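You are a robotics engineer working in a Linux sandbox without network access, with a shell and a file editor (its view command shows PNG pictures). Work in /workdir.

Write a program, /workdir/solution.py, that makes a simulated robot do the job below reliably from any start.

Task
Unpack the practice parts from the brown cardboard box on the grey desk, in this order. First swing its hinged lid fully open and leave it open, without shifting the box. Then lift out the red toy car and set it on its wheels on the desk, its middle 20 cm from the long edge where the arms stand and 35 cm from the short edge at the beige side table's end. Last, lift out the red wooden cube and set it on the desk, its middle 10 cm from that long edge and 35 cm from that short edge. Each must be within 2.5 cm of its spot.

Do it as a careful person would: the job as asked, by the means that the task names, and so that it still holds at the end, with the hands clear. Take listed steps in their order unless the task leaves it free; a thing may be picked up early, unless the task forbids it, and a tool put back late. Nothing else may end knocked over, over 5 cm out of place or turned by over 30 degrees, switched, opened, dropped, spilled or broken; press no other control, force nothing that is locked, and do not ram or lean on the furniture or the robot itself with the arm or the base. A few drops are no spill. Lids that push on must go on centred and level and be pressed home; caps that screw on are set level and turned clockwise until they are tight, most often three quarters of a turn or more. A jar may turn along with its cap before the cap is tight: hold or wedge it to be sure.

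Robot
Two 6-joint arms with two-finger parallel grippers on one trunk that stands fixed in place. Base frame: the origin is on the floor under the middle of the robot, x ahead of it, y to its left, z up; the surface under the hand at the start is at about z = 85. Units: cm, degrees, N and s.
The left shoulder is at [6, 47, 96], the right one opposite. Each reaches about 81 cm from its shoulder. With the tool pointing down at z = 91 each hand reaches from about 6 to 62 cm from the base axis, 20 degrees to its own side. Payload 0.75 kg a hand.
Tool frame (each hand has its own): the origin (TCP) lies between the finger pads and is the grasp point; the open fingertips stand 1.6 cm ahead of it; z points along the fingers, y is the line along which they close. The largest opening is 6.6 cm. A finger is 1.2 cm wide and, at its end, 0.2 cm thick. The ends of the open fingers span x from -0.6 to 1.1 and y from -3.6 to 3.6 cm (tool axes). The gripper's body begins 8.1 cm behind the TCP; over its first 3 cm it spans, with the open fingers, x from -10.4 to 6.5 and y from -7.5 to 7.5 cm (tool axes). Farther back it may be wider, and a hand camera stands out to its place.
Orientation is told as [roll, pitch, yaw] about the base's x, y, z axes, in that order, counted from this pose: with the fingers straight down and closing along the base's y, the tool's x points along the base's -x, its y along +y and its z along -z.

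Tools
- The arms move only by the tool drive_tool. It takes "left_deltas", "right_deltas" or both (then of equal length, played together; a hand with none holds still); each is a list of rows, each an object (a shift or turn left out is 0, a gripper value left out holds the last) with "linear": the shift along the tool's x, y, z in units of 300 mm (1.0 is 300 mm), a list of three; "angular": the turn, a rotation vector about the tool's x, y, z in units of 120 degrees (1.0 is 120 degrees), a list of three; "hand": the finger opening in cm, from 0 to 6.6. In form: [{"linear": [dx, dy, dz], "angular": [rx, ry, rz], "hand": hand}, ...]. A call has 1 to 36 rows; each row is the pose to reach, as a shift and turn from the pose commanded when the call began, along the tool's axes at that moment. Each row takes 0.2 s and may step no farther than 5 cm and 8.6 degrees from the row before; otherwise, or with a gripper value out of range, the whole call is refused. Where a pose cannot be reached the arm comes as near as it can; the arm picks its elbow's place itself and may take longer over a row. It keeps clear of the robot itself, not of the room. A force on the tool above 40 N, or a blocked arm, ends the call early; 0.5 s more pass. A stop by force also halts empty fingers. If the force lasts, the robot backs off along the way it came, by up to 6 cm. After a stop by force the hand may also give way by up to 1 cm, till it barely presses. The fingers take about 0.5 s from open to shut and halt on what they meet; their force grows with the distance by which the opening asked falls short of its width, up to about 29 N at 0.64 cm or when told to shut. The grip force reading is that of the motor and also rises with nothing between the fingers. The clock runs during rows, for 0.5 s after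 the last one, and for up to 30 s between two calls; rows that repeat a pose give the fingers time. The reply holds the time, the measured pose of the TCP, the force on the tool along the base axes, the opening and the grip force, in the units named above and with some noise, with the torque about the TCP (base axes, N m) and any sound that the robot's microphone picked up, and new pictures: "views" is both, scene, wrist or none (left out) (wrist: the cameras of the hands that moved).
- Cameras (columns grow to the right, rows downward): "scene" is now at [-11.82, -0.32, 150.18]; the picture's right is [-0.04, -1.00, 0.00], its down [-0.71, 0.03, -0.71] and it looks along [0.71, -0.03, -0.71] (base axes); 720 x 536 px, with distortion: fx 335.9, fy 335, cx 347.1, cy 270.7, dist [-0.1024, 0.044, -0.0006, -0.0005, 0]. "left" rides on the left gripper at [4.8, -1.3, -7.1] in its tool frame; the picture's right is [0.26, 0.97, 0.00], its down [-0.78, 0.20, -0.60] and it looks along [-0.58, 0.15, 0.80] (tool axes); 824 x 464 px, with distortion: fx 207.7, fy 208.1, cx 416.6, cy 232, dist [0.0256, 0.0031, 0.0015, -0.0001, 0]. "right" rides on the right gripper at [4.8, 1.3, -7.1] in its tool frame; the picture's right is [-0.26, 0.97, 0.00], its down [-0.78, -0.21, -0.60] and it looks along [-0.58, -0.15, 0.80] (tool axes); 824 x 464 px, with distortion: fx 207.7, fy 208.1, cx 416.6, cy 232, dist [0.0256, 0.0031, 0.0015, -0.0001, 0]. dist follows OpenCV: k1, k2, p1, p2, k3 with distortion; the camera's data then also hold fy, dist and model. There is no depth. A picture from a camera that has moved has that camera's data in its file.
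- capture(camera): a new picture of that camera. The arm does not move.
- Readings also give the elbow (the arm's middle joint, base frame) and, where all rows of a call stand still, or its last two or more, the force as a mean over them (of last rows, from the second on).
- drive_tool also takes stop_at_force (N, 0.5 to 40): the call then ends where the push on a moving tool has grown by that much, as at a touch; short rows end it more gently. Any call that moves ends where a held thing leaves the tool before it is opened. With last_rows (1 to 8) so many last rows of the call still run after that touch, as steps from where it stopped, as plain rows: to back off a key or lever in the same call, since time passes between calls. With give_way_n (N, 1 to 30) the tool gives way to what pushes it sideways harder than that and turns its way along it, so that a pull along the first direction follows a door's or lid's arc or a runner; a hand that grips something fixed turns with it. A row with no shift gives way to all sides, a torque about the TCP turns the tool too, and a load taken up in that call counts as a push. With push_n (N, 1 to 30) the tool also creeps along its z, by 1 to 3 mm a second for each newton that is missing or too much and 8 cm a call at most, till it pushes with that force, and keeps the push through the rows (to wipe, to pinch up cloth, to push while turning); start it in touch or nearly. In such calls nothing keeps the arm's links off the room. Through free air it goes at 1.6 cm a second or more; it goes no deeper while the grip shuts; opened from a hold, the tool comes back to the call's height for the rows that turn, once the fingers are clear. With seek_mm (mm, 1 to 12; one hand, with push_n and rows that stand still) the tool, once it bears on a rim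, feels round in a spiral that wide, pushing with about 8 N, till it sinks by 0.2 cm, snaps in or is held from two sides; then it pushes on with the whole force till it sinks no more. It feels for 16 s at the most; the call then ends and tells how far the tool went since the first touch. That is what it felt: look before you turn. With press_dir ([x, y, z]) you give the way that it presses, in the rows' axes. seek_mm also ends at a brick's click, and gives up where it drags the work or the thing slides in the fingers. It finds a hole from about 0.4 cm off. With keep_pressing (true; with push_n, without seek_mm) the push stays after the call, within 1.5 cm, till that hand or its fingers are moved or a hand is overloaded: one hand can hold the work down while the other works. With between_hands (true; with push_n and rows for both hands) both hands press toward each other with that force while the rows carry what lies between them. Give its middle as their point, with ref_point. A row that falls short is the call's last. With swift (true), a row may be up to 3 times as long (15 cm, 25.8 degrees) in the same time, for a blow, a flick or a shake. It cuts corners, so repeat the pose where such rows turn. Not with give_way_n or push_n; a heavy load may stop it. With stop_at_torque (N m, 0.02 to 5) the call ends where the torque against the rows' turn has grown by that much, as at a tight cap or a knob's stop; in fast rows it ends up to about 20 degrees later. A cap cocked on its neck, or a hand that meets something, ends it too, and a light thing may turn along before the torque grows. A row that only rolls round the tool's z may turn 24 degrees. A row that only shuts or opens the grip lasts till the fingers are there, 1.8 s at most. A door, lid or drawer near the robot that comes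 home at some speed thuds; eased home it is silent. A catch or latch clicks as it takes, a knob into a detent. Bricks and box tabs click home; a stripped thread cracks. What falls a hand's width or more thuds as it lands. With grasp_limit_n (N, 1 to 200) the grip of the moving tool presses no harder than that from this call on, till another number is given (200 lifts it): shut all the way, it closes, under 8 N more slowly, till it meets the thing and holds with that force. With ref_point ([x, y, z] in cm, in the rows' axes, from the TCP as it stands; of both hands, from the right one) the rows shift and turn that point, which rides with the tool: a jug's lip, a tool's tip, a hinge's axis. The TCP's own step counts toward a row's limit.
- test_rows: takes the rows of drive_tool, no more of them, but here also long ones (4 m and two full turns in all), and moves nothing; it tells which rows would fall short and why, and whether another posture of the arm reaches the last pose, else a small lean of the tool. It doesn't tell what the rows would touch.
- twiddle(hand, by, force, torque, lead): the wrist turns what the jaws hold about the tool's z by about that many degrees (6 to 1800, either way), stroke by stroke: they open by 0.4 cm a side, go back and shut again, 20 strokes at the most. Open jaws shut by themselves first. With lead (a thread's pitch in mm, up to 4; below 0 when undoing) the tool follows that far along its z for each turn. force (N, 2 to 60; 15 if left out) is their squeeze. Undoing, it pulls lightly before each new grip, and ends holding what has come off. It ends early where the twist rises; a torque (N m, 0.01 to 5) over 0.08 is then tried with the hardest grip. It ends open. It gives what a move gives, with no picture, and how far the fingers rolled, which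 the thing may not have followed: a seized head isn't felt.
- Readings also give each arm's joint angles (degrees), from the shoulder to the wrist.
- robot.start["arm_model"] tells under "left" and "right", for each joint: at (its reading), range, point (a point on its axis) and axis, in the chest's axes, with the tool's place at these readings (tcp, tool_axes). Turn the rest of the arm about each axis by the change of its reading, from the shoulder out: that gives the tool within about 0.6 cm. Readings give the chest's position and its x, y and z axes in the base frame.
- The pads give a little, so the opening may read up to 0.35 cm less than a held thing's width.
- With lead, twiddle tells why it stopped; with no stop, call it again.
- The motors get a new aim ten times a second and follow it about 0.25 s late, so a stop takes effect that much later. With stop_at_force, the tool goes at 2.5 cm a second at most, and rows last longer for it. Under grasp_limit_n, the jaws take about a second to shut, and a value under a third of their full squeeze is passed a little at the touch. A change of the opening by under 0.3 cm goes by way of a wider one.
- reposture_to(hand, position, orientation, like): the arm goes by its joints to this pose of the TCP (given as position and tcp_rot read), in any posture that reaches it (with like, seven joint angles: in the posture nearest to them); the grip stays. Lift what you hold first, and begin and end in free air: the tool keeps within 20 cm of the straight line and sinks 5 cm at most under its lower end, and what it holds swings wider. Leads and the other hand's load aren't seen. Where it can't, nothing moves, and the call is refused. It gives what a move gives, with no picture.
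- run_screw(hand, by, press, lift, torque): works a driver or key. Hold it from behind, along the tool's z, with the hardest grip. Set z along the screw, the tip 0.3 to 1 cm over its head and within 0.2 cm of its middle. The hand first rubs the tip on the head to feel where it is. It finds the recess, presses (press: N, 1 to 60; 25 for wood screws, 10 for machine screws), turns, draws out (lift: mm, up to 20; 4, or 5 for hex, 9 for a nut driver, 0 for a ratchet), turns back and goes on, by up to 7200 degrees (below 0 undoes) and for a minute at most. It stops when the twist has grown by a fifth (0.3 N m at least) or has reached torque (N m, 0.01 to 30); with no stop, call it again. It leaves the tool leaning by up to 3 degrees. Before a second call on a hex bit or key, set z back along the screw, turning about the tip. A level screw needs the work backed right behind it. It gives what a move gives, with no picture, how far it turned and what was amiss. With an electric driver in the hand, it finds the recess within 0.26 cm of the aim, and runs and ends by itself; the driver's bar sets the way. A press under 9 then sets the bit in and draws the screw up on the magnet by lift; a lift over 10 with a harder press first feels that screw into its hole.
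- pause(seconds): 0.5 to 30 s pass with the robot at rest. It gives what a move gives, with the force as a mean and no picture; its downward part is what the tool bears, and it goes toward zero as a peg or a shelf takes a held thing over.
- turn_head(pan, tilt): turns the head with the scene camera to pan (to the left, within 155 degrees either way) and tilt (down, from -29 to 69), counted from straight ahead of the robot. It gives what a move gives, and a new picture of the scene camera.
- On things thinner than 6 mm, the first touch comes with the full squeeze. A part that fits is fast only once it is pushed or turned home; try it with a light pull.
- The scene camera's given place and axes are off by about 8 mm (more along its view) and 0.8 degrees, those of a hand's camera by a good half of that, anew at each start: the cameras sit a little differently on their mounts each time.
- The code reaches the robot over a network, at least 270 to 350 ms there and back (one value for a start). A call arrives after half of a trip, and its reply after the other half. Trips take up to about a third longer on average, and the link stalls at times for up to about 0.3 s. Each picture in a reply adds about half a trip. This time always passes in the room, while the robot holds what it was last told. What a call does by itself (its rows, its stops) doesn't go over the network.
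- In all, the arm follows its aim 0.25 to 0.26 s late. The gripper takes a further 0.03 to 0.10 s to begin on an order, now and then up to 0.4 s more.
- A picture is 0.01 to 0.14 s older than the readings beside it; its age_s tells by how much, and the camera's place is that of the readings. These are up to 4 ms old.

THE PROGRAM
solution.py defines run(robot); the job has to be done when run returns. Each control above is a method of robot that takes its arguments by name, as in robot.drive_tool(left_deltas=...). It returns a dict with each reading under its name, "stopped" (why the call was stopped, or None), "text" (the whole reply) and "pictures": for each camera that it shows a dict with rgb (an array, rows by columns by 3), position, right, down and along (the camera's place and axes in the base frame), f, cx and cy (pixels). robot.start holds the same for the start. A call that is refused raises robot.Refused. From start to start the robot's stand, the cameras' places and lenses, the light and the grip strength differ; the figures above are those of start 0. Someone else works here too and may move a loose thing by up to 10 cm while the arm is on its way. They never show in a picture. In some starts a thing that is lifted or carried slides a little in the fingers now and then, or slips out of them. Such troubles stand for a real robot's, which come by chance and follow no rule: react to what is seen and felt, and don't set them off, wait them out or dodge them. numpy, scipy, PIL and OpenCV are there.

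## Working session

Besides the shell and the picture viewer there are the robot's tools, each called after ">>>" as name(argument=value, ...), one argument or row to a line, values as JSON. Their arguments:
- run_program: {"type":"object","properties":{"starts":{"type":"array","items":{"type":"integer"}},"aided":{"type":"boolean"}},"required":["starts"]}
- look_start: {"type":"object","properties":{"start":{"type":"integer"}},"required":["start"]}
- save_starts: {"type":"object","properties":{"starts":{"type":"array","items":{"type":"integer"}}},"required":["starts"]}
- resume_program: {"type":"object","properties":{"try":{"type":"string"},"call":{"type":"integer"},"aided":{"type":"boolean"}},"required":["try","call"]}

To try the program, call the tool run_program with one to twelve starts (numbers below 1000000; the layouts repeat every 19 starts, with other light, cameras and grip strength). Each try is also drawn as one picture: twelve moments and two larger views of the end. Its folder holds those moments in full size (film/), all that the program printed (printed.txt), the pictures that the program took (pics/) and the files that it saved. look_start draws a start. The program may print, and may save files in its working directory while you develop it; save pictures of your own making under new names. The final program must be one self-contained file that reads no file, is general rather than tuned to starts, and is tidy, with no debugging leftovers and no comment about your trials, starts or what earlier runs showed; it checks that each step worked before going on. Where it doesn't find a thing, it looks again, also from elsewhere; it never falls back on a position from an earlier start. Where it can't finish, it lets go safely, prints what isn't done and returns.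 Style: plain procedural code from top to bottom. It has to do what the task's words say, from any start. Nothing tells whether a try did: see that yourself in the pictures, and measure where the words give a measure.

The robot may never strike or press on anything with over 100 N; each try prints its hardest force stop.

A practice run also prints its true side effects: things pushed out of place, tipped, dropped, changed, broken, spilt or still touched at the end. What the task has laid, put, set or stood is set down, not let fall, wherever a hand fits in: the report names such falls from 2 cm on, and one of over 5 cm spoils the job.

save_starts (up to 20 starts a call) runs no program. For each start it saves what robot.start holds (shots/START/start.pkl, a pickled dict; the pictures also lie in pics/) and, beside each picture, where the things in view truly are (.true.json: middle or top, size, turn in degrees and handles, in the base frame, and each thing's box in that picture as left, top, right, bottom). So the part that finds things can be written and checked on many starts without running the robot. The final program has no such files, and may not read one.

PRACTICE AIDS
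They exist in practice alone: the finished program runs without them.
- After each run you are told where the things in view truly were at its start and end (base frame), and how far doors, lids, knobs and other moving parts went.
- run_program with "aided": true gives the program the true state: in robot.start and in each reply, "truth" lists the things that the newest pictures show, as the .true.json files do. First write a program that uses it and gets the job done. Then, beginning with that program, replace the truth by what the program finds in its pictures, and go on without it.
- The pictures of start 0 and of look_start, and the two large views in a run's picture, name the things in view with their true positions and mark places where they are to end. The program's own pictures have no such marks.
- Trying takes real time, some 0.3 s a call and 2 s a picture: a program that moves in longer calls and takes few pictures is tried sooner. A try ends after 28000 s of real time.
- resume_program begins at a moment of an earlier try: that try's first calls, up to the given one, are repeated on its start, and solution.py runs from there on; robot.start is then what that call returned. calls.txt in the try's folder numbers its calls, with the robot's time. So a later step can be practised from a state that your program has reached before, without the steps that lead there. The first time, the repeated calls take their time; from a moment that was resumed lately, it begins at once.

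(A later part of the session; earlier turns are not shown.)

```bash
cd /workdir && cat src/1_head.py src/2_see.py src/3_things.py
```

```text
"""Open the cardboard box, then set its toy car and its cube on their spots on the desk.

Units are cm and degrees, in the base frame unless said otherwise.
A block is (middle, axes as columns, half sizes).
A box pose is [x, y, z of the desk, yaw, lid angle]; the box's own x points to its hinge.
A thing's pose is (middle, axes as columns); its own x is its length and its own z is up.
"""
import functools
import itertools

import cv2
import numpy as np
from scipy.optimize import least_squares
from scipy.spatial.transform import Rotation

HANDS = ("left", "right")
UP = np.array([0.0, 0.0, 1.0])
TOOL_DOWN = np.diag([-1.0, 1.0, -1.0])
SIGNS = np.array(list(itertools.product((-1.0, 1.0), repeat=3)))
DESK_Z = 85.0
PARK = {"left": np.array([28.0, 40.0, 108.0]), "right": np.array([28.0, -38.0, 108.0])}
HEAD_POSES = ((-8, 52), (-22, 46), (10, 56), (-8, 38))
LOOKOUTS = (("left", -1, 4, 18), ("right", -3, -24, 20), ("left", -6, 20, 20))

# The arms: shoulder to wrist when stretched and at most in use, and wrist to TCP.
ARM_LENGTH, MOST_SPAN, HAND_LENGTH = 60.6, 58.8, 20.0
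MOST_BEND, MOST_ROLL = 120.0, 162.0

# The job: each spot is given from the desk's near long edge and from its right short edge.
STEPS = ("lid", "car", "cube")
SPOTS = {"car": (20.0, 35.0), "cube": (10.0, 35.0)}
TOLERANCE = 2.5
CLOSE_ENOUGH = 1.4
ATTEMPTS = 14

# The box: outer sizes, and the lid with the flap that hangs in front of the front wall.
BOX_DEPTH, BOX_LENGTH, BOX_HEIGHT = 10.4, 29.6, 4.5
CARD, BOX_FLOOR = 0.3, 0.4
HINGE = np.array([5.2, 0.0, 4.65])
LID_DEPTH, FLAP_DROP, LID_OPEN = 10.8, 3.65, 150.0

# How far a box pose may be off when its lid's angle is known, or its level, or all but that angle.
LID_KNOWN = (2, 2, 1.5, 3, 0.01)
LEVEL_KNOWN = (2, 2, 0.3, 3, 6)
PLACE_KNOWN = (0.6, 1, 0.4, 1, 8)

# The things: their half sizes, and the middles and half sizes of their red and their dark parts.
HALF = {"car": np.array([4.35, 1.45, 1.38]), "cube": np.array([2.0, 2.0, 2.0])}
RED = {"car": [([-1.68, 0, -0.27], [2.68, 1.42, 0.56]), ([2.6, 0, -0.52], [1.6, 1.42, 0.31]),
               ([1.8, 0, -0.3], [0.9, 1.42, 0.5]), ([-0.7, 0, 1.3], [1.2, 1.23, 0.06])],
       "cube": [([0, 0, 0], [1.95, 1.95, 1.95])]}
DARK = {"car": [([-0.6, 0, 0.55], [1.9, 1.27, 0.2]), ([-0.65, 0, 1.0], [1.45, 1.23, 0.22])]
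        + [([x, y, -0.68], [0.6, 0.2, 0.7]) for x in (-2.65, 2.65) for y in (-1.62, 1.62)],
        "cube": []}
# How a car may lie after a fall: on either side, on its roof, or with one end up on a wall.
TOPPLED, PROPPED = ([113, 0, 0], [-113, 0, 0], [180, 0, 0]), ([0, 35, 0], [0, -35, 0])
RED_BLEED = 0.6
WIDE, NARROW = (2.0, 1.2, 0.8, 0.6), (0.9, 0.6, 0.5)
WAYS = np.array([[np.cos(a), np.sin(a)] for a in np.radians(np.arange(0, 360, 15))])
GRID = (np.mgrid[:40, :40].reshape(2, -1).T + 0.5) / 40

# The gripper, in tool axes; a finger's y counts outward from its pad.
OPEN = 6.6
FINGER_OUTLINE = np.array([[1.16, 0.93, -0.09], [0.85, 0.04, 1.65],
                           [-0.15, 0.01, 1.56], [-1.27, 0.32, -1.59]])
FINGER_SECTIONS = np.array([  # z, least x, greatest x, inner y, outer y
    [-7.2, -2.6, 2.3, 0.7, 2.6], [-5.0, -2.9, 2.7, 0.6, 2.6], [-3.0, -1.9, 2.2, 0.4, 2.35],
    [-1.5, -1.3, 1.45, 0.3, 1.75], [1.6, -0.2, 0.9, 0.0, 0.2]])
HAND_BODY = [  # middle and half sizes of the rail, the camera, the bracket and the wrist
    ([-0.3, 0, -8.6], [2.7, 7.5, 1.2]), ([5.4, 0, -7.9], [1.0, 2.2, 1.0]),
    ([-6.6, 0, -12.0], [3.8, 2.4, 2.2]), ([0, 0, -15.0], [3.5, 3.5, 5.0])]
PAD = np.array([0.3, 0.0, 0.7])
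FINGERTIPS = np.array([0.35, 0.0, 1.6]) + SIGNS * [0.6, 0.2, 0.0]

# Grasps, first for open and then for tight places: how far the fingertips go below the thing's
# middle, the hand's roll, its shift along the thing, and the gap at either finger.
EVEN_GAPS, UNEVEN_GAPS = ((0.6, 0.6), (0.85, 0.85), (1.25, 1.25)), ((0.1, 0.7), (0.7, 0.1))
GRASPS = {"car": (([0.93], [0], [0, -0.5, 0.5], EVEN_GAPS),
                  ([0.93], [0, -13, 13, -26, 26, -42, 42], [0, -0.7, 0.7], UNEVEN_GAPS)),
          "cube": (([1.1, 0.5], [0], [0], EVEN_GAPS),
                   ([0.5, -0.1, -0.6], [0], [0, -0.6, 0.6], UNEVEN_GAPS))}
LEAST_ROOM = ((-0.25, 0.1), (-0.8, 0.7))  # for the fingers and for the hand's body
LIFT, HOVER = 7.0, 3.0  # the highest that a thing is carried, and its height over its place

# The tilts at which a thing may be let go, each with its cost: upright, about to fall on its
# wheels, about to fall on its side.
SET_TILTS = ((0, 0.0), (38, 4.0), (126, 7.0))

# The hook: the left hand with one finger above the other, and that lower finger's tip.
HOOK_LEVEL = np.array([[0.0, 0.0, 1.0], [1.0, 0.0, 0.0], [0.0, 1.0, 0.0]])
HOOK_TIP = np.array([0.35, -3.3, 1.68])
HOOK_PATH = np.array([  # lid angle; the tip's place out from the hinge and under the lid; pitch
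    [0, 10.4, 4.1, 37], [1, 10.23, 3.9, 37], [3.5, 10.08, 3.87, 37], [8.5, 9.94, 3.86, 37],
    [14, 9.87, 3.75, 37], [19.5, 9.8, 3.63, 37], [25, 9.69, 3.47, 37], [32, 9.53, 3.42, 37],
    [45, 9.0, 3.3, 37], [60, 8.5, 2.5, 37], [75, 8.5, 1.5, 37], [90, 8.5, 0.5, 37],
    [105, 8.5, 0.3, 40], [135, 8.5, 0.3, 50], [143, 8.5, 0.3, 55]])
FLAP_CLEAR = 32


class Setback(Exception):
    """An attempt went wrong; the hand backs off and the step begins again with a new look."""


class GiveUp(Exception):
    """A step cannot be done."""


# ---------------------------------------------------------------- geometry

def unit(v):
    return v / np.maximum(np.linalg.norm(v, axis=-1, keepdims=True), 1e-9)


def turn(vector):
    return Rotation.from_rotvec(np.array(vector, float), degrees=True).as_matrix()


def turn_vector(matrix):
    return Rotation.from_matrix(matrix).as_rotvec(degrees=True)


def heading(v):
    return np.degrees(np.arctan2(v[1], v[0]))


def box_point(box, point):
    return box[:3] + turn(UP * box[3]) @ point


def in_box_axes(box, point):
    return (point - box[:3]) @ turn(UP * box[3])


def is_in_box(box, point):
    return np.all(np.abs(in_box_axes(box, point)[:2]) < [BOX_DEPTH / 2, BOX_LENGTH / 2])


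def floor_under(box, point):
    return box[2] + BOX_FLOOR * is_in_box(box, point)


def lid_point(angle, out, under):
    """A point in the box's axes, so far out from the hinge and so far under the lid."""
    return HINGE + turn([0, angle, 0]) @ [-out, 0, -under]


def box_blocks(box):
    """The floor, the four walls, the lid and its flap."""
    d, l, h, c = BOX_DEPTH / 2, BOX_LENGTH / 2, BOX_HEIGHT / 2, CARD / 2
    level, swung = np.eye(3), turn([0, box[4], 0])
    parts = [([0, 0, BOX_FLOOR / 2], level, [d - c, l - c, BOX_FLOOR / 2])]
    for side in (-1, 1):
        parts.append(([side * (d - c), 0, h], level, [c, l, h]))
        parts.append(([0, side * (l - c), h], level, [d, c, h]))
    parts.append((lid_point(box[4], LID_DEPTH / 2, 0), swung, [LID_DEPTH / 2, l, c]))
    parts.append((lid_point(box[4], LID_DEPTH - c, FLAP_DROP / 2), swung, [c, l, FLAP_DROP / 2]))
    frame = turn(UP * box[3])
    return [(box[:3] + frame @ at, frame @ axes, np.array(half)) for at, axes, half in parts]


def solid_box(box):
    return box[:3], turn(UP * box[3]), np.array([BOX_DEPTH / 2, BOX_LENGTH / 2, BOX_HEIGHT])


def thick_walls(box):
    """The walls as seen from inside, so thick that no finger is ever planned beyond one."""
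    _, frame, half = solid_box(box)
    return [(box_point(box, side * way * (half - CARD + 2)), frame,
             np.where(way, 2, half + [4, 4, 0])) for way in np.eye(3)[:2] for side in (-1, 1)]


def edge_samples(blocks, step):
    """Points along all edges of the blocks, and the edges' directions there."""
    points, directions = [], []
    for middle, axes, half in blocks:
        for k in range(3):
            count = max(1, round(2 * half[k] / step))
            along = ((np.arange(count) + 0.5) / count * 2 - 1) * half[k]
            local = np.repeat(SIGNS[SIGNS[:, k] > 0] * half, count, axis=0)
            local[:, k] = np.tile(along, 4)
            points.append(middle + local @ axes.T)
            directions.append(np.tile(axes[:, k], (len(local), 1)))
    return np.vstack(points), np.vstack(directions)


def frame_points(parts, step):
    """The corners of upright blocks, each a middle and half sizes, and points on their edges."""
    blocks = [(np.array(middle), np.eye(3), np.array(half)) for middle, half in parts]
    return np.vstack([edge_samples(blocks, step)[0]]
                     + [middle + SIGNS * half for middle, _, half in blocks])


def rest_height(name, axes):
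    """How high a thing's middle is when it rests on something, turned as it is."""
    return max(np.abs(axes[2]) @ half - axes[2] @ at for at, half in RED[name] + DARK[name])


def tilt_of(axes):
    return np.degrees(np.arccos(np.clip(axes[2, 2], -1, 1)))


def hit_depth(origin, rays, blocks):
    """How far along each ray the first block is met; infinite where none is."""
    depth = np.full(len(rays), np.inf)
    for middle, axes, half in blocks:
        start, way = (origin - middle) @ axes, rays @ axes + 1e-12
        a, b = (-half - start) / way, (half - start) / way
        near, far = np.minimum(a, b).max(1).clip(0), np.maximum(a, b).min(1)
        depth = np.where(near < far, np.minimum(depth, near), depth)
    return depth


def rays_hit(origin, rays, blocks, length=np.inf):
    return hit_depth(origin, rays, blocks) < length


def distance_to(points, blocks):
    """The least distance from any of the points to any of the blocks; below 0 inside one."""
    least = np.inf
    for middle, axes, half in blocks:
        over = np.abs((points - middle) @ axes) - half
        gap = np.linalg.norm(np.maximum(over, 0), axis=1) + np.minimum(over.max(1), 0)
        least = min(least, gap.min())
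    return least


def finger_blocks(opening, margin=0.0):
    """Both fingers as stacks of thin slices, in tool axes."""
    blocks = []
    for z in np.arange(1.4, -7.2, -0.4):
        x0, x1, y0, y1 = (np.interp(z, FINGER_SECTIONS[:, 0], column)
                          for column in FINGER_SECTIONS.T[1:])
        half = np.array([(x1 - x0) / 2, (y1 - y0) / 2, 0.2]) + margin
        for side in (-1, 1):
            middle = np.array([(x0 + x1) / 2, side * (opening + y0 + y1) / 2, z])
            blocks.append((middle, np.eye(3), half))
    return blocks


# ---------------------------------------------------------------- cameras

def tool_pose(reading, hand):
    turned = Rotation.from_euler("xyz", reading[hand + "_tcp_rot"], degrees=True).as_matrix()
    return np.array(reading[hand + "_position"], float), turned @ TOOL_DOWN


def colour_maps(rgb):
    """How brown and how bright each pixel is, where it is red, and where so without the blur."""
    r, g, b = np.moveaxis(rgb, 2, 0)
    warm = np.log((r + 8) / (b + 8))
    hue = np.log((r + 12) * (b + 12) / (g + 12) ** 2)
    red = (hue > 0.33) & (r > 1.5 * g) & (r > g + 18)
    pink = np.uint8(~red & (r > 1.2 * g) & (hue > 0.12) & (b > 90))
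    glare = cv2.morphologyEx(pink, cv2.MORPH_OPEN, np.ones((3, 3))) > 0
    paint = glare | (red & (r - g > 0.6 * cv2.dilate(r - g, np.ones((5, 5)))))
    return {"rgb": rgb, "card": r - b, "brown": (warm > 0.25) & (r > g), "warm": warm,
            "bright": (r + g + b) / 3, "red": red | glare, "paint": np.float32(paint)}


def make_view(reading, camera, mount=None, tint=(1, 1, 1)):
    """A picture without its colour cast, and its camera's pose, placed by the mount if known."""
    picture = reading["pictures"][camera]
    lens = np.array([[picture["f"], 0, picture["cx"]],
                     [0, picture.get("fy", picture["f"]), picture["cy"]], [0, 0, 1]])
    balanced = np.minimum(picture["rgb"] / np.array(tint), 255 / max(tint))
    view = colour_maps(cv2.GaussianBlur(np.float32(balanced), (0, 0), 0.8))
    view.update(lens=lens, dist=np.array(picture.get("dist", np.zeros(5)), float),
                place=np.array(picture["position"], float),
                axes=np.column_stack([picture["right"], picture["down"], picture["along"]]),
                pivot=np.array(picture["position"], float), fingers=[])
    if camera in HANDS:
        tcp, tool = tool_pose(reading, camera)
        opening = reading[camera + "_gripper_width"]
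        view.update(pivot=tcp, tool=tool, opening=opening)
        view["fingers"] = [(tcp + tool @ middle, tool, half)
                           for middle, _, half in finger_blocks(opening, 0.15)]
        if mount is not None:
            view.update(place=tcp + tool @ mount[0], axes=tool @ mount[1])
    return view


def to_camera(view, points):
    return (points - view["place"]) @ view["axes"]


def to_pixels(view, points):
    """Pixels of points in the camera's axes; far outside the picture if not in front of it."""
    ahead = np.linalg.norm(points[:, :2], axis=1) < 3 * points[:, 2]
    safe = np.where(ahead[:, None], points, UP)
    pixels = cv2.projectPoints(safe, np.zeros(3), np.zeros(3), view["lens"], view["dist"])[0]
    return np.where(ahead[:, None], pixels[:, 0], -1000.0)


def to_rays(view, pixels):
    """Unit rays, in the camera's axes, through the pixels."""
    flat = cv2.undistortPoints(np.float64(pixels).reshape(-1, 1, 2), view["lens"], view["dist"])
    return unit(np.column_stack([flat[:, 0], np.ones(len(flat))]))


def on_level(view, pixels, z):
    rays = to_rays(view, pixels) @ view["axes"].T
    return view["place"] + rays * ((z - view["place"][2]) / np.minimum(rays[:, 2:], -1e-3))


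def in_picture(view, pixels, border=3):
    size = np.array(view["rgb"].shape[1::-1])
    return np.all((pixels >= border) & (pixels < size - border), axis=-1)


def sample(image, pixels):
    maps = np.float32(pixels).reshape(len(pixels), -1, 2)
    values = cv2.remap(image, maps, None, cv2.INTER_LINEAR, borderMode=cv2.BORDER_REPLICATE)
    return values.reshape(pixels.shape[:-1] + image.shape[2:])


def find_tint(view):
    """The camera's colour cast, from the brighter part of the grey desk before the robot."""
    x, y = np.meshgrid(np.linspace(28, 52, 25), np.linspace(-35, 35, 71))
    points = np.column_stack([x.ravel(), y.ravel(), np.full(x.size, DESK_Z)])
    pixels = to_pixels(view, to_camera(view, points))
    colours = sample(view["rgb"], pixels)[in_picture(view, pixels)]
    colours = colours[colours.min(1) > 0.4 * colours.max(initial=0)]
    if len(colours) < 40:
        return np.ones(3)
    shares = colours / colours.mean(1, keepdims=True)
    coolness = shares[:, 2] - shares[:, 0]
    return np.median(shares[coolness >= np.median(coolness)], axis=0)


def patches(mask, least):
    """The connected patches of a mask that have at least so many pixels."""
    count, labels, stats, _ = cv2.connectedComponentsWithStats(np.uint8(mask))
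    return [labels == k for k in range(1, count) if stats[k, cv2.CC_STAT_AREA] >= least]


def pixels_of(mask):
    return np.argwhere(mask)[:, ::-1].astype(float)


def fit_edges(view, passes, model, outline, start, prior, spread, bleed=0.0):
    """Fit the parameters of a model so that its outline lies on the picture's edges.

    model(x) gives edge points and edge directions in the camera's axes. outline(x) tells for
< truncated lines 344-349 >
..."][0, 0]
    for image, reach, least in passes:
        points, directions = model(x)
        sides, hidden = outline(x)
        rays = unit(points)
        outward = unit(np.cross(rays, directions)) * sides[:, None]
        pixels = to_pixels(view, rays)
        used = np.flatnonzero((sides != 0) & in_picture(view, pixels) & ~hidden(rays))
        if len(used) < 12:
            return x, 0.0
        normals = unit(to_pixels(view, rays + 0.002 * outward)[used] - pixels[used])
        steps = np.arange(-reach - 1, reach + 1.1, 0.5)
        lines = pixels[used, None] + normals[:, None] * steps[:, None]
        values = sample(image, lines)
        drops = (values[:, :-4] - values[:, 4:]) * in_picture(view, lines[:, 2:-2])
        best = np.argmax(drops * (1 - 0.3 * np.abs(steps[2:-2]) / reach), axis=1)
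        peak = drops[np.arange(len(used)), best]
        near = np.abs(np.arange(drops.shape[1]) - best[:, None]) <= 4
        weights = near * np.maximum(drops - peak[:, None] / 2, 0) + 1e-9
        offsets = weights @ steps[2:-2] / weights.sum(1) + bleed
        seen = to_rays(view, pixels[used] + normals * offsets[:, None])
        good = (peak > least) & ~hidden(seen)
        if good.sum() < 12:
            return x, 0.0
        seen, matched, scale = seen[good], used[good], max(0.5, reach / 6)

        def misses(y):
            points, directions = model(y)
            planes = unit(np.cross(points[matched], directions[matched]))
            return focal * np.sum(planes * seen, axis=1)

        def errors(y):
            miss = misses(y) / scale
            return np.r_[0.5 * np.sign(miss) * np.sqrt(np.log1p(miss ** 2)), (y - prior) / spread]

        x = least_squares(errors, x, x_scale=spread, diff_step=None, max_nfev=25).x
        share = np.sum(np.abs(misses(x)) < 1.5) / len(used)
    return x, share


def find_mount(view):
    """Where a hand's camera truly sits in the tool's axes, from the open fingers that it sees."""
    place = (view["place"] - view["pivot"]) @ view["tool"]
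    axes = view["tool"].T @ view["axes"]
    points, directions, sides = [], [], []
    for side in (-1, 1):
        corners = (FINGER_OUTLINE + [0, view["opening"] / 2, 0]) * [1, side, 1]
        for a, b in zip(corners, corners[1:]):
            count = round(np.linalg.norm(b - a) / 0.08)
            points += list(a + np.linspace(0.12, 0.88, count)[:, None] * (b - a))
            directions += [unit(b - a)] * count
            sides += [side] * count
    points, directions, sides = np.array(points), np.array(directions), np.array(sides)

    def model(x):
        turned = axes @ turn(x[3:])
        return (points - place - x[:3]) @ turned, directions @ turned

    def outline(x):
        return sides, lambda rays: np.zeros(len(rays), bool)

    dark = -np.minimum(view["rgb"].max(2), 170)
    soft = cv2.GaussianBlur(dark, (0, 0), 2.5)

    def contrast(x):
        at, along = model(x)
        across = 0.025 * unit(np.cross(at, along)) * sides[:, None]
        return np.sum(sample(soft, to_pixels(view, unit(at) - across)[::4])
                      - sample(soft, to_pixels(view, unit(at) + across)[::4]))

    shifts = np.arange(-1.5, 1.6, 0.3)
    start = max((np.array([*shift, 0, 0, 0]) for shift in
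                 itertools.product(shifts, shifts, (-1.0, -0.3, 0.3, 1.0))), key=contrast)
    passes = [(dark, reach, 15) for reach in (10, 6, 3, 3)]
    x, share = fit_edges(view, passes, model, outline, start, np.zeros(6),
                         np.array([0.5, 0.5, 0.5, 0.3, 0.3, 0.3]))
    return (place + x[:3], axes @ turn(x[3:])), share


def fit_box(view, guess, spread, twist=(0, 0, 0), twist_spread=0.01, reaches=(40, 20, 10)):
    """The box's pose, the twist by which the camera is off, and the share of matched outline."""
    brown = cv2.morphologyEx(np.uint8(view["brown"]), cv2.MORPH_OPEN, np.ones((3, 3)))
    brown = cv2.GaussianBlur(np.float32(brown), (0, 0), 1.0)

    def camera(x):
        off = turn(x[5:])
        return view["pivot"] + off @ (view["place"] - view["pivot"]), off @ view["axes"]

    def model(x):
        place, axes = camera(x)
        points, directions = edge_samples(box_blocks(x[:5]), 0.6)
        return (points - place) @ axes, directions @ axes

    def outline(x):
        place, axes = camera(x)
        points, directions = model(x)
        across = 2e-4 * unit(np.cross(points, directions))
        back, forth = (rays_hit(place, (unit(points) + side * across) @ axes.T, box_blocks(x[:5]))
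                       for side in (-1, 1))
        return back.astype(int) - forth, lambda rays: rays_hit(
            view["place"], rays @ view["axes"].T, view["fingers"])

    start = np.r_[guess, twist]
    passes = [(brown, reach, 0.3) for reach in reaches] + [(view["card"], 3, 3)] * 2
    x, share = fit_edges(view, passes, model, outline, start, start,
                         np.r_[spread, np.full(3, twist_spread)], bleed=0.4)
    return x[:5], x[5:], share


def spot_box(view, level=None):
    """The shut box, from a brown patch of its size in the head's picture; None if not seen."""
    best, best_share = None, 0.75
    for patch in patches(cv2.erode(np.uint8(view["brown"]), np.ones((3, 3))), 500):
        ground = on_level(view, pixels_of(patch), DESK_Z + 0.6 * BOX_HEIGHT)[:, :2]
        corners = cv2.boxPoints(cv2.minAreaRect(np.float32(ground)))
        short, long = sorted((corners[1] - corners[0], corners[2] - corners[1]), key=np.linalg.norm)
        if not (8 < np.linalg.norm(short) < 20 and 22 < np.linalg.norm(long) < 38):
            continue
        guess = np.r_[corners.mean(0), level or DESK_Z, heading(short * np.sign(short[0])), 0]
        box, _, share = fit_box(view, guess, [3, 3, 0.01 if level else 1.5, 5, 0.01],
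                                reaches=(10, 6))
        if share > best_share:
            best, best_share = box, share
    return best


def find_spots(view, box):
    """Both spots and the near edge's heading, from the desk's edges in the head's picture."""
    step = 0.25
    x, y = np.meshgrid(np.arange(5, 75, step), np.arange(-85, 45, step), indexing="ij")
    ground = np.column_stack([x.ravel(), y.ravel(), np.full(x.size, box[2])])
    pixels = to_pixels(view, to_camera(view, ground)).reshape(*x.shape, 2)
    bright = sample(view["bright"], pixels) * in_picture(view, pixels)
    warm = sample(view["warm"], pixels)
    around = (np.hypot(x - box[0], y - box[1]) < 30) & (np.abs(warm) < 0.1)
    if around.sum() < 2000:
        return None
    level = np.percentile(bright[around], 70)
    grey = cv2.erode(np.uint8((bright > 0.6 * level) & (warm < 0.14)), np.ones((3, 3)))
    desk = max(patches(grey, 1), key=lambda patch: np.sum(patch & around))
    desk = cv2.dilate(np.uint8(desk), np.ones((3, 3)))

    columns = np.flatnonzero(desk.any(0))
    rows = desk.argmax(0)[columns]
    near = np.column_stack([x[rows, columns] - step / 2, y[rows, columns]])
    on_line = np.zeros(len(near), bool)
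    for a, b in itertools.combinations(near[::12], 2):
        way = unit(b - a)
        fits = np.abs((near - a) @ [way[1], -way[0]]) < 0.4
        on_line = fits if fits.sum() > on_line.sum() else on_line
    if on_line.sum() * step < 45:
        return None
    slope, offset = np.polyfit(near[on_line, 1], near[on_line, 0], 1)
    inward, leftward = unit(np.array([1, -slope])), unit(np.array([slope, 1]))

    rows = np.flatnonzero(desk.any(1))
    columns = desk.argmax(1)[rows]
    end = np.column_stack([x[rows, columns], y[rows, columns] - step / 2]) - [offset, 0]
    beyond = np.maximum(columns - 6, 0)
    floor = (warm[rows, beyond] > 0.16) & (bright[rows, beyond] > 0.4 * level)
    ends = end[floor & (end @ inward > 1) & (end @ inward < 35)] @ leftward
    if len(ends) == 0 or np.sum(np.abs(ends - np.median(ends)) < 0.7) * step < 4:
        return None
    corner = np.array([offset, 0]) + np.median(ends) * leftward
    return {name: np.r_[corner + depth * inward + length * leftward, box[2]]
            for name, (depth, length) in SPOTS.items()}


def red_rays(view):
    """Unit rays, in the base's axes, through the red pixels, and the number of each one's patch."""
    red = cv2.erode(np.uint8(view["red"]), np.ones((2, 2)), anchor=(0, 0))
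    labels = cv2.connectedComponents(cv2.dilate(red, np.ones((2, 2)), anchor=(1, 1)))[1]
    rays = to_rays(view, pixels_of(labels)) if labels.any() else np.zeros((0, 3))
    return rays @ view["axes"].T, labels[labels > 0]


def colour_check(view, name, pose, blocks):
    """How many pixels a thing so posed would make red, how many of them are not, and how many
    of those that it would make dark are red."""
    middle, axes = pose
    corners = to_pixels(view, to_camera(view, middle + (SIGNS * HALF[name]) @ axes.T))
    corners = corners.clip(0, view["red"].shape[::-1])
    pixels = corners.min(0) + GRID * np.ptp(corners, axis=0)
    rays = to_rays(view, pixels) @ view["axes"].T
    red, dark = (hit_depth(view["place"], rays, [(middle + axes @ at, axes, np.array(half))
                                                 for at, half in parts[name]])
                 for parts in (RED, DARK))
    shown = np.minimum(red, dark) < hit_depth(view["place"], rays, blocks)
    paint, area = sample(view["paint"], pixels), np.prod(np.ptp(corners, axis=0)) / len(GRID)
    return {"due": area * np.sum(shown & (red < dark)),
            "lack": area * np.sum(1 - paint[shown & (red < dark)]),
            "clash": area * np.sum(paint[shown & (dark < red)])}


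def fit_thing(view, reds, labels, name, guess, height_spread, blocks, margins):
    """Fit a thing near a guessed pose to the red outline, minding what the blocks hide.

    Each round takes the red patches that lie within a margin, in cm, of the last outline.
    Returns the pose, the outline's misfit in cm, which red rays it covers and its colour check;
    None if nothing red is there.
    """
    place, shape, x = view["place"], frame_points(RED[name], 0.5), np.zeros(5)
    if name == "car" and unit(place - guess[0]) @ guess[1][:, 2] < 0.2:
        shape = shape[shape[:, 2] < 1]  # the roof is red only from above
    spread = [5, 5, height_spread, 60, 12 if abs(guess[1][2, 0]) > 0.2 else 0.01]

    def pose(y):
        axes = turn(UP * y[3]) @ guess[1] @ turn([0, y[4], 0])
        return guess[0] + y[:3] + UP * (rest_height(name, axes) - rest_height(name, guess[1])), axes

    def points(y):
        middle, axes = pose(y)
        return middle + shape @ axes.T

    for margin in margins:
        sight = guess[0] + x[:3] - place
        side = unit(np.cross(sight, view["axes"][:, 1]))
        frame = np.column_stack([side, np.cross(unit(sight), side), unit(sight)])
        pixel = np.linalg.norm(sight) / view["lens"][0, 0]

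        def extents(rays):
            local = rays @ frame
            return np.linalg.norm(sight) * local[:, :2] / local[:, 2:].clip(0.05) @ WAYS.T

        model, red = extents(points(x) - place), extents(reds)
        beyond = np.max(red - model.max(0), axis=1)
        whole, near, inside = (np.bincount(labels, beyond < limit) for limit in (np.inf, margin, 0))
        covered = (beyond < margin) & ((near > 0.8 * whole) | (inside > 0.2 * inside.sum()))[labels]
        hidden = rays_hit(place, points(x) - place, blocks, 1.0)
        hidden |= ~in_picture(view, to_pixels(view, to_camera(view, points(x))))
        if covered.sum() < 20 or hidden.all():
            return None
        seen = red[covered].max(0) + RED_BLEED * pixel
        weights = np.where(hidden[model.argmax(0)], 0.5, 1.0)

        def misses(y):
            return weights * (extents(points(y)[~hidden] - place).max(0) - seen)

        def errors(y):
            miss = misses(y) / 0.3
            return np.r_[miss / (1 + miss ** 2) ** 0.25, y / spread]

        x = least_squares(errors, x, x_scale=[1, 1, 1, 10, 10], max_nfev=12).x
    return {"pose": pose(x), "misfit": np.sqrt(np.mean(misses(x) ** 2)), "pixel": pixel,
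            "covered": np.all(red < extents(points(x) - place).max(0) + 0.4, axis=1),
            **colour_check(view, name, pose(x), blocks)}


def is_good(fit):
    """Whether a fit's outline and colours agree with the picture, as far as its sharpness tells."""
    return bool(fit) and max(fit["misfit"], fit["lack"] / max(fit["due"], 1)) < 0.35 + fit["pixel"]


def worth(fits):
    """How well these fits together explain the red in a picture; a toppled thing counts less."""
    found = [fit for fit in fits if fit]
    if len(found) == 2 and np.linalg.norm(found[0]["pose"][0] - found[1]["pose"][0]) < 3:
        return -np.inf
    faults = [fit["lack"] + 2 * fit["clash"]
              + (fit["misfit"] / 2 + 0.03 * (tilt_of(fit["pose"][1]) > 5)) * fit["covered"].sum()
              for fit in found]
    return np.any([fit["covered"] for fit in found], axis=0).sum() - sum(faults)


def find_things(view, box):
    """The poses of the car and the cube that together best explain the red on the desk."""
    reds, labels = red_rays(view)
    ground = view["place"] + reds * ((box[2] + 2 - view["place"][2]) / reds[:, 2:].clip(max=-0.01))
    within = np.all(np.abs(in_box_axes(box, ground)[:, :2] - [4, -15]) < [29, 45], axis=1)
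    reds, labels, ground = reds[within], labels[within], ground[within]
    blocks = box_blocks(box)[1:] + view["fingers"]

    def fits_near(name, middle, turns, schedules):
        guesses = [(np.r_[middle[:2], floor_under(box, middle) + rest_height(name, axes)], axes)
                   for axes in turns]
        fits = [fit_thing(view, reds, labels, name, guess, 0.05, blocks, margins)
                for guess in guesses for margins in schedules]
        return [fit for fit in fits if fit]

    cars, cubes, unused = [], [], np.ones(len(reds), bool)
    for _ in range(8):
        if unused.sum() < 12:
            break
        some = ground[unused][::1 + unused.sum() // 300]
        seed = some[np.argmax((np.linalg.norm(some[:, None] - some, axis=2) < 2).sum(1))]
        near = np.linalg.norm(ground - seed, axis=1) < 4.0
        unused &= ~near
        turns = [turn(UP * yaw) for yaw in range(0, 360, 45)]
        cubes += fits_near("cube", ground[near].mean(0), turns[:2], (WIDE, NARROW))
        upright = fits_near("car", ground[near].mean(0), turns, (WIDE, NARROW))
        if upright:
            middle, axes = max(upright, key=lambda fit: worth([fit]))["pose"]
            spine = middle + np.outer(np.linspace(-1, 1, 9), axes[:, 0]) * HALF["car"][0]
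            lies = TOPPLED + PROPPED * int(distance_to(spine, blocks[:4]) < 1.5)
            turns = [axes @ turn(UP * yaw) @ turn(lie) for yaw in (0, 180) for lie in lies]
            cars += upright + fits_near("car", middle, turns, [WIDE])
    choices = [[None, *filter(is_good, fits)] for fits in (cars, cubes)]
    best = max(itertools.product(*choices), key=worth)
    return {name: fit["pose"] for name, fit in zip(("car", "cube"), best) if fit}
```

>>> resume_program(
  try="044_start16",
  call=60,
  aided=true,
)

```text
start 16: the program ran to its end; ended at 326 s after 48 calls; force stops 0; side effects: none; picture: runs/045_start16/film.png
truly, at the start (base frame, cm): mailer box lid middle [34.4, 15.0, 89.3], turned to -0.0 degrees (shut 0.0, open 150.0); grey desk front strip top [33.5, 25.0, 85.0], turned -90.0 degrees; cardboard mailer box middle [35.5, 15.0, 87.2], turned -90.0 degrees; pendant reset key middle [60.2, 6.6, 89.7], slid to -0.0 (shut 0.0, open 0.2)
truly, at the end (base frame, cm): mailer box lid middle [46.7, 14.7, 93.1], turned to 150.0 degrees (shut 0.0, open 150.0); toy car middle [41.2, -11.3, 86.6], turned -88.0 degrees; grey desk front strip top [33.5, 25.0, 85.0], turned -90.0 degrees; wooden cube middle [30.5, -10.7, 87.0], turned -150.0 degrees; cardboard mailer box middle [36.2, 14.9, 87.2], turned -91.0 degrees; toy car wheel middle [41.3, -13.9, 85.7], turned to -1814.7 degrees (shut 0.0, open 360.0); toy car wheel middle [41.1, -8.6, 85.7], turned to -2326.8 degrees (shut 0.0, open 360.0); board eraser middle [56.0, 66.5, 86.5], turned -6.0 degrees
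truly, parts that move: mailer box lid turns from 0 (shut) to 150 (open) degrees: -0 at the start, -0 to 150 on the way, 150 at the end; pendant reset key slides from 0 (shut) to 2 (open) mm: -0 at the start, -0 to -0 on the way, -0 at the end; pendant teach switch turns from 0 (shut) to 70 (open) degrees: 0 at the start, 0 to 0 on the way, 0 at the end; emergency stop button slides from 0 (shut) to 4 (open) mm: 0 at the start, 0 to 0 on the way, 0 at the end; laptop space bar slides from 0 (shut) to 2 (open) mm: -0 at the start, -0 to -0 on the way, -0 at the end; toy car wheel turns from 0 (shut) to 360 (open) degrees: -1815.6 at the start, -1815.6 to -1815.6 on the way, -1815.6 at the end; projector focus lever slides from 0 (shut) to 32 (open) mm: 16 at the start, 16 to 16 on the way, 16 at the end; toy car wheel turns from 0 (shut) to 360 (open) degrees: -1815.6 at the start, -1815.6 to -1815.6 on the way, -1815.6 at the end
Done: the lid is open, and the car and the cube are on their spots.
```

```bash
cd /workdir && cat src/4_move.py src/5_lid.py
```

```text
# ---------------------------------------------------------------- moving the arms

def arm_at(job, hand, tcp, pointing):
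    """The span from shoulder to wrist, the wrist's bend, and the axis that it bends about."""
    to_wrist = tcp - HAND_LENGTH * pointing - job["shoulder"][hand]
    span = np.linalg.norm(to_wrist)
    droop = np.arccos(min(span / ARM_LENGTH, 1.0))
    under = unit(np.cross(np.cross(UP, to_wrist), to_wrist))
    forearm = np.cos(droop) * to_wrist / span + np.sin(droop) * under
    return span, np.degrees(np.arccos(forearm @ pointing)), unit(np.cross(forearm, pointing))


def roll_at(job, hand, tcp, tool):
    axis = arm_at(job, hand, tcp, tool[:, 2])[2]
    return np.degrees(np.arctan2(-axis @ tool[:, 0], axis @ tool[:, 1]))


def tool_with_roll(job, hand, tcp, pointing, roll):
    closing = turn(-pointing * roll) @ arm_at(job, hand, tcp, pointing)[2]
    return np.column_stack([np.cross(closing, pointing), closing, pointing])


def strain(job, hand, tcp, tool):
    """0 for an easy pose, growing toward the arm's limits, infinite beyond them."""
    span, bend, _ = arm_at(job, hand, tcp, tool[:, 2])
    roll = abs(roll_at(job, hand, tcp, tool))
    if not (20 < span < MOST_SPAN and 20 < bend < MOST_BEND - 5 and roll < MOST_ROLL):
        return np.inf
    return (max(0.0, span - 54) / 3.5) ** 2 + max(0.0, roll - 135) / 30 + max(0.0, 35 - bend) / 15


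def within_reach(job, hand, tcp, tool):
    """The pose, drawn toward the shoulder as far as the arm's length or its wrist calls for."""
    inward = unit(job["shoulder"][hand] + HAND_LENGTH * tool[:, 2] - tcp)
    for shift in np.arange(0, 12, 0.2):
        span, bend, _ = arm_at(job, hand, tcp + shift * inward, tool[:, 2])
        if span < MOST_SPAN and bend < MOST_BEND:
            break
    return tcp + shift * inward, tool


def path_between(job, hand, start, end, pace):
    """Poses, a row apart, along a straight line on which the wrist keeps within its roll."""
    rolls = [roll_at(job, hand, *pose) for pose in (start, end)]
    poses, effort = [start], [0.0]
    for s in np.linspace(0, 1, 121)[1:]:
        tcp = (1 - s) * start[0] + s * end[0]
        pointing = unit((1 - s) * start[1][:, 2] + s * end[1][:, 2])
        tool = tool_with_roll(job, hand, tcp, pointing, (1 - s) * rolls[0] + s * rolls[1])
        swing = np.linalg.norm(turn_vector(poses[-1][1].T @ tool))
        effort.append(effort[-1] + max(np.linalg.norm(tcp - poses[-1][0]) / pace, swing / 6))
        poses.append((tcp, tool))
    marks = np.linspace(0, effort[-1], int(effort[-1]) + 2)[1:-1]
    return [poses[k] for k in np.searchsorted(effort, marks)] + [end]


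def drive(job, hand, rows, **options):
    try:
        job["now"] = job["robot"].drive_tool(**{hand + "_deltas": rows}, **options)
    except job["robot"].Refused as refusal:
        raise Setback(f"a move of the {hand} arm was refused: {refusal}") from None
    if job["now"]["stopped"]:
        raise Setback(f"the {hand} arm was stopped: {job['now']['stopped']}")


def move(job, hand, poses, pace=2.5, opening=None, look=False):
    """Move through the poses, counting from the measured one so that the arm's lag is made up."""
    path = [tool_pose(job["now"], hand)]
    for pose in poses:
        path += path_between(job, hand, path[-1], within_reach(job, hand, *pose), pace)
    if look:
        path.append(path[-1])
    for first in range(1, len(path), 26):
        tcp, tool = path[first - 1]
        rows = [{"linear": ((at - tcp) @ tool / 30).tolist(),
                 "angular": (turn_vector(tool.T @ axes) / 120).tolist()}
                for at, axes in path[first:first + 26]]
        if opening is not None:
            rows[0]["hand"] = float(opening)
        drive(job, hand, rows, **({"views": "wrist"} if look and first + 26 >= len(path) else {}))
        if np.linalg.norm(tool_pose(job["now"], hand)[0] - path[:first + 26][-1][0]) > 5:
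            raise Setback(f"the {hand} arm fell short of its aim")


def nudge(job, hand, shift, pace=1.0):
    """Shift the hand's aim without turning it."""
    tcp, tool = tool_pose(job["now"], hand)
    move(job, hand, [(tcp + shift, tool)], pace)


def set_fingers(job, hand, opening):
    drive(job, hand, [{"linear": [0, 0, 0], "hand": float(opening)}] * 3)
    return job["now"][hand + "_gripper_width"]


def park(job, hand):
    """Draw the hand back along its fingers, up, and out of the head's view of the work."""
    tcp, tool = tool_pose(job["now"], hand)
    poses = []
    if tcp[2] < DESK_Z + 18:
        back = tcp + 7 * unit(UP - tool[:, 2]) if tool[2, 2] < -0.7 else tcp - 6 * tool[:, 2]
        high = back + UP * max(0.0, DESK_Z + 17 - back[2]) - 3 * tool[:, 2]
        poses = [(back, tool), (high, tool)]
    if poses or np.linalg.norm(tcp - PARK[hand]) > 3:
        rest = tool_with_roll(job, hand, PARK[hand], -UP, 0)
        move(job, hand, poses + [(PARK[hand], rest)], pace=3.0)


# ---------------------------------------------------------------- looking

def view_of(job, camera):
    return make_view(job["now"], camera, job["mount"].get(camera), job["tint"][camera])


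def head_view(job):
    drive(job, "right", [{"linear": [0, 0, 0]}], views="scene")
    return view_of(job, "scene")


def hand_look(job, hand, guess, twist, spread):
    """The hand's view, set right by the box in it; that box, the twist and the matched share.

    The twist is the turn by which the hand truly differs from its reading.
    """
    view = view_of(job, hand)
    box, twist, share = max((fit_box(view, guess, spread, twist, 3, reaches)
                             for reaches in ((40, 20, 10), (14, 8))), key=lambda fit: fit[2])
    if share > 0.5:
        view["place"] = view["pivot"] + turn(twist) @ (view["place"] - view["pivot"])
        view["axes"] = turn(twist) @ view["axes"]
        view["fingers"] = [(view["pivot"] + turn(twist) @ (middle - view["pivot"]),
                            turn(twist) @ axes, half) for middle, axes, half in view["fingers"]]
    return view, box, twist, share


def calibrate(job):
    """Each camera's colour cast, and each hand camera's mount."""
    job["tint"] = {camera: find_tint(make_view(job["now"], camera))
                   for camera in ("scene",) + HANDS}
    fits = {hand: find_mount(make_view(job["now"], hand)) for hand in HANDS}
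    for hand, side in zip(HANDS, (1, -1)):
        for x, y in ((34, 42), (36, 22)):
            if fits[hand][1] < 0.85:
                move(job, hand, [(np.array([x, side * y, DESK_Z + 16]), TOOL_DOWN)],
                     opening=OPEN, look=True)
                fits[hand] = max(fits[hand], find_mount(make_view(job["now"], hand)),
                                 key=lambda fit: fit[1])
    job["mount"] = {hand: fit[0] for hand, fit in fits.items()}


def find_box_and_spots(job):
    """Turn the head till it sees the shut box and the desk's corner, and leave it there."""
    for number, (pan, tilt) in enumerate(HEAD_POSES * 2):
        if number == len(HEAD_POSES):
            for hand in HANDS:
                park(job, hand)
        job["now"] = job["robot"].turn_head(pan=pan, tilt=tilt)
        view = view_of(job, "scene")
        job["box"] = spot_box(view)
        job["spots"] = None if job["box"] is None else find_spots(view, job["box"])
        if job["spots"]:
            return
    raise GiveUp("the box and the desk's corner were not found")


def track_box(job, view):
    """Find the box anew in the head's picture, shut, open or half open."""
    box, spread = job["box"], [3, 3, 0.01, 5, 8]
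    if box[4] > 90:
        fit = fit_box(view, np.r_[box[:4], LID_OPEN], spread[:4] + [0.01], reaches=(8, 5))
        if fit[2] > 0.7:
            job["box"] = fit[0]
            return
    shut = spot_box(view, box[2])
    if shut is not None:
        job["box"] = shut
        return
    brown = np.float32(view["brown"]) - 0.5

    def overlap(pose):
        mask = np.zeros(brown.shape, np.uint8)
        for middle, axes, half in box_blocks(pose):
            corners = to_pixels(view, to_camera(view, middle + (SIGNS * half) @ axes.T))
            cv2.fillConvexPoly(mask, cv2.convexHull(np.int32(corners.round())), 1)
        return cv2.sumElems(brown * mask)[0]

    shifts, fits = np.arange(-12, 13, 2), []
    for lid in (0, 45, 90, LID_OPEN):
        guess = max((np.r_[box[:4] + [x, y, 0, 0], lid] for x in shifts for y in shifts),
                    key=overlap)
        fits.append(fit_box(view, guess, spread, reaches=(14, 8, 5)))
    box, _, share = max(fits, key=lambda fit: fit[2])
    if share < 0.45:
        raise Setback("the box is not to be made out")
    job["box"] = box


# ---------------------------------------------------------------- the lid

def tip_for(angle):
    """Where the hooking fingertip is, in the box's axes, with the lid at this angle."""
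    return lid_point(angle, *(np.interp(angle, HOOK_PATH[:, 0], HOOK_PATH[:, k]) for k in (1, 2)))


def hook_pose(box, twist, angle, offset=(0, 0, 0)):
    """The pose to ask for that has the lower fingertip under the lid at this angle."""
    pitch = np.interp(angle, HOOK_PATH[:, 0], HOOK_PATH[:, 3])
    tool = turn(UP * box[3]) @ turn([0, pitch, 0]) @ HOOK_LEVEL
    return box_point(box, tip_for(angle) + offset) - tool @ HOOK_TIP, turn(twist).T @ tool


def hook_tip(job, box, twist):
    tcp, tool = tool_pose(job["now"], "left")
    return in_box_axes(box, tcp + turn(twist) @ tool @ HOOK_TIP)


def move_tip(job, box, twist, tool, tip, pace, look=False):
    shift = turn(UP * box[3]) @ (tip - hook_tip(job, box, twist))
    move(job, "left", [(tool_pose(job["now"], "left")[0] + shift, tool)], pace, look=look)


def look_at_box(job, guess, twist, lids, spread, most_shift=3.0):
    """The box and the twist in the left hand's picture, trying each of these lid angles."""
    looks = [hand_look(job, "left", np.r_[guess[:4], lid], twist, spread) for lid in lids]
    _, box, twist, share = max(looks, key=lambda look: look[3])
    if share < 0.55 or np.linalg.norm(box[:2] - guess[:2]) > most_shift:
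        raise Setback("the box is not where it was")
    return box, twist


def hook_the_flap(job):
    """Glide the lower fingertip in under the flap, up to the front wall, watching the gap.

    The lid is shut at first. Once it has been hooked it may stand at any angle, but by then the
    desk's level is known to this hand. The head tells a wide angle, and the hand a small one.
    """
    lid = job["box"][4] * (job["box"][4] > 55)
    box, twist = np.r_[job["box"][:2], job["level"] or DESK_Z, job["box"][3], lid], np.zeros(3)
    spread = LEVEL_KNOWN if job["level"] else LID_KNOWN
    lids = range(0, 61, 15) if job["level"] and not lid else [lid]
    for offset in ([-5.5, 0, 11.6], [-3.8, 0, 5.6]):
        pose = hook_pose(box, twist, max(0, box[4] - 7), offset)
        move(job, "left", [pose], opening=OPEN, look=True)
        box, twist = look_at_box(job, box, twist, lids, spread, most_shift=6.0)
        lids = box[4:]
    angle = max(0, box[4] - 7)
    tool, entry = hook_pose(box, twist, angle)[1], tip_for(angle)
    for gap, height in ((2.4, 2.0), (1.2, 0.8), (0.45, 0.25), (0.05, 0), (0.05, 0), (0.05, 0)):
        tip = hook_tip(job, box, twist)
        if tip[0] > entry[0] - 0.25 and tip[2] < entry[2] + 0.25:
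            break
        aim = [entry[0] - gap, 0 if gap > 2 else tip[1], entry[2] + height]
        move_tip(job, box, twist, tool, aim, max(0.3, gap / 2), look=True)
        box, twist = look_at_box(job, box, twist, box[4:], spread)
    job["level"] = job["level"] or box[2]
    return box, twist, angle


def raise_the_flap(job, box, twist, start, deeper):
    """Lift the hooked flap in small steps till the fingertip is well over the wall."""
    offset = np.array([deeper, hook_tip(job, box, twist)[1], 0])
    tool = tool_pose(job["now"], "left")[1]
    angles = [angle for angle in HOOK_PATH[:, 0] if start < angle <= FLAP_CLEAR]
    for angle in angles:
        move_tip(job, box, twist, tool, tip_for(angle) + offset, 0.5, look=angle == FLAP_CLEAR)
    if angles:
        box, twist = look_at_box(job, box, twist, (FLAP_CLEAR, 16, 0), PLACE_KNOWN)
        if box[4] < FLAP_CLEAR - 6:
            raise Setback("the flap slipped off the finger")
    return box, twist


def swing_the_lid(job, box, twist):
    """Push the lid over along its arc, and ease it to its stop."""
    for stage in (48, 130):
        if box[4] < stage:
            angles = np.arange(stage, box[4] + 3, -8)[::-1]
            move(job, "left", [hook_pose(box, twist, angle) for angle in angles], 1.0, look=True)
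            box, twist = look_at_box(job, box, twist, (stage, stage - 15), PLACE_KNOWN)
            if box[4] < stage - (7 if stage < 90 else 15):
                raise Setback("the lid does not follow the finger")
    aim = LID_OPEN + 3
    for leeway in (4, 6, 9):
        move(job, "left", [hook_pose(box, twist, angle) for angle in (136, aim - 6)], 0.8)
        move(job, "left", [hook_pose(box, twist, aim)], 0.4)
        move(job, "left", [hook_pose(box, twist, 136, [-0.8, 0, 1.2])], 1.0, look=True)
        box, twist = look_at_box(job, box, twist, (LID_OPEN - 2,), PLACE_KNOWN)
        if box[4] > LID_OPEN - leeway:
            return
        aim += min(LID_OPEN - 1 - box[4], 4)
    raise Setback("the lid does not go fully open")


def unhook(job, box, twist):
    """Take the fingertip out from under the lid, round the flap's edge."""
    tip, tool = hook_tip(job, box, twist), tool_pose(job["now"], "left")[1]
    angle = min(range(int(LID_OPEN)), key=lambda angle: np.linalg.norm(tip_for(angle) - tip))
    for out, under in ((LID_DEPTH - 0.4, FLAP_DROP + 1.2), (LID_DEPTH + 2.5, FLAP_DROP + 2.2)):
        x, _, z = lid_point(angle, out, under)
        move_tip(job, box, twist, tool, [x, tip[1], max(z, 0.8)], 1.0)


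def open_lid(job):
    """Hook the flap, a little deeper each time that it has slipped, and swing the lid open."""
    job["busy"] = "left"
    box, twist, angle = hook_the_flap(job)
    deeper = min(0.15 * job["moves"]["lid"], 0.45) * (angle == 0)
    job["moves"]["lid"] += 1
    try:
        box, twist = raise_the_flap(job, box, twist, angle, deeper)
        swing_the_lid(job, box, twist)
    except Setback:
        unhook(job, box, twist)
        raise
    job["box"][4] = LID_OPEN
    job["handled"].add("lid")
```

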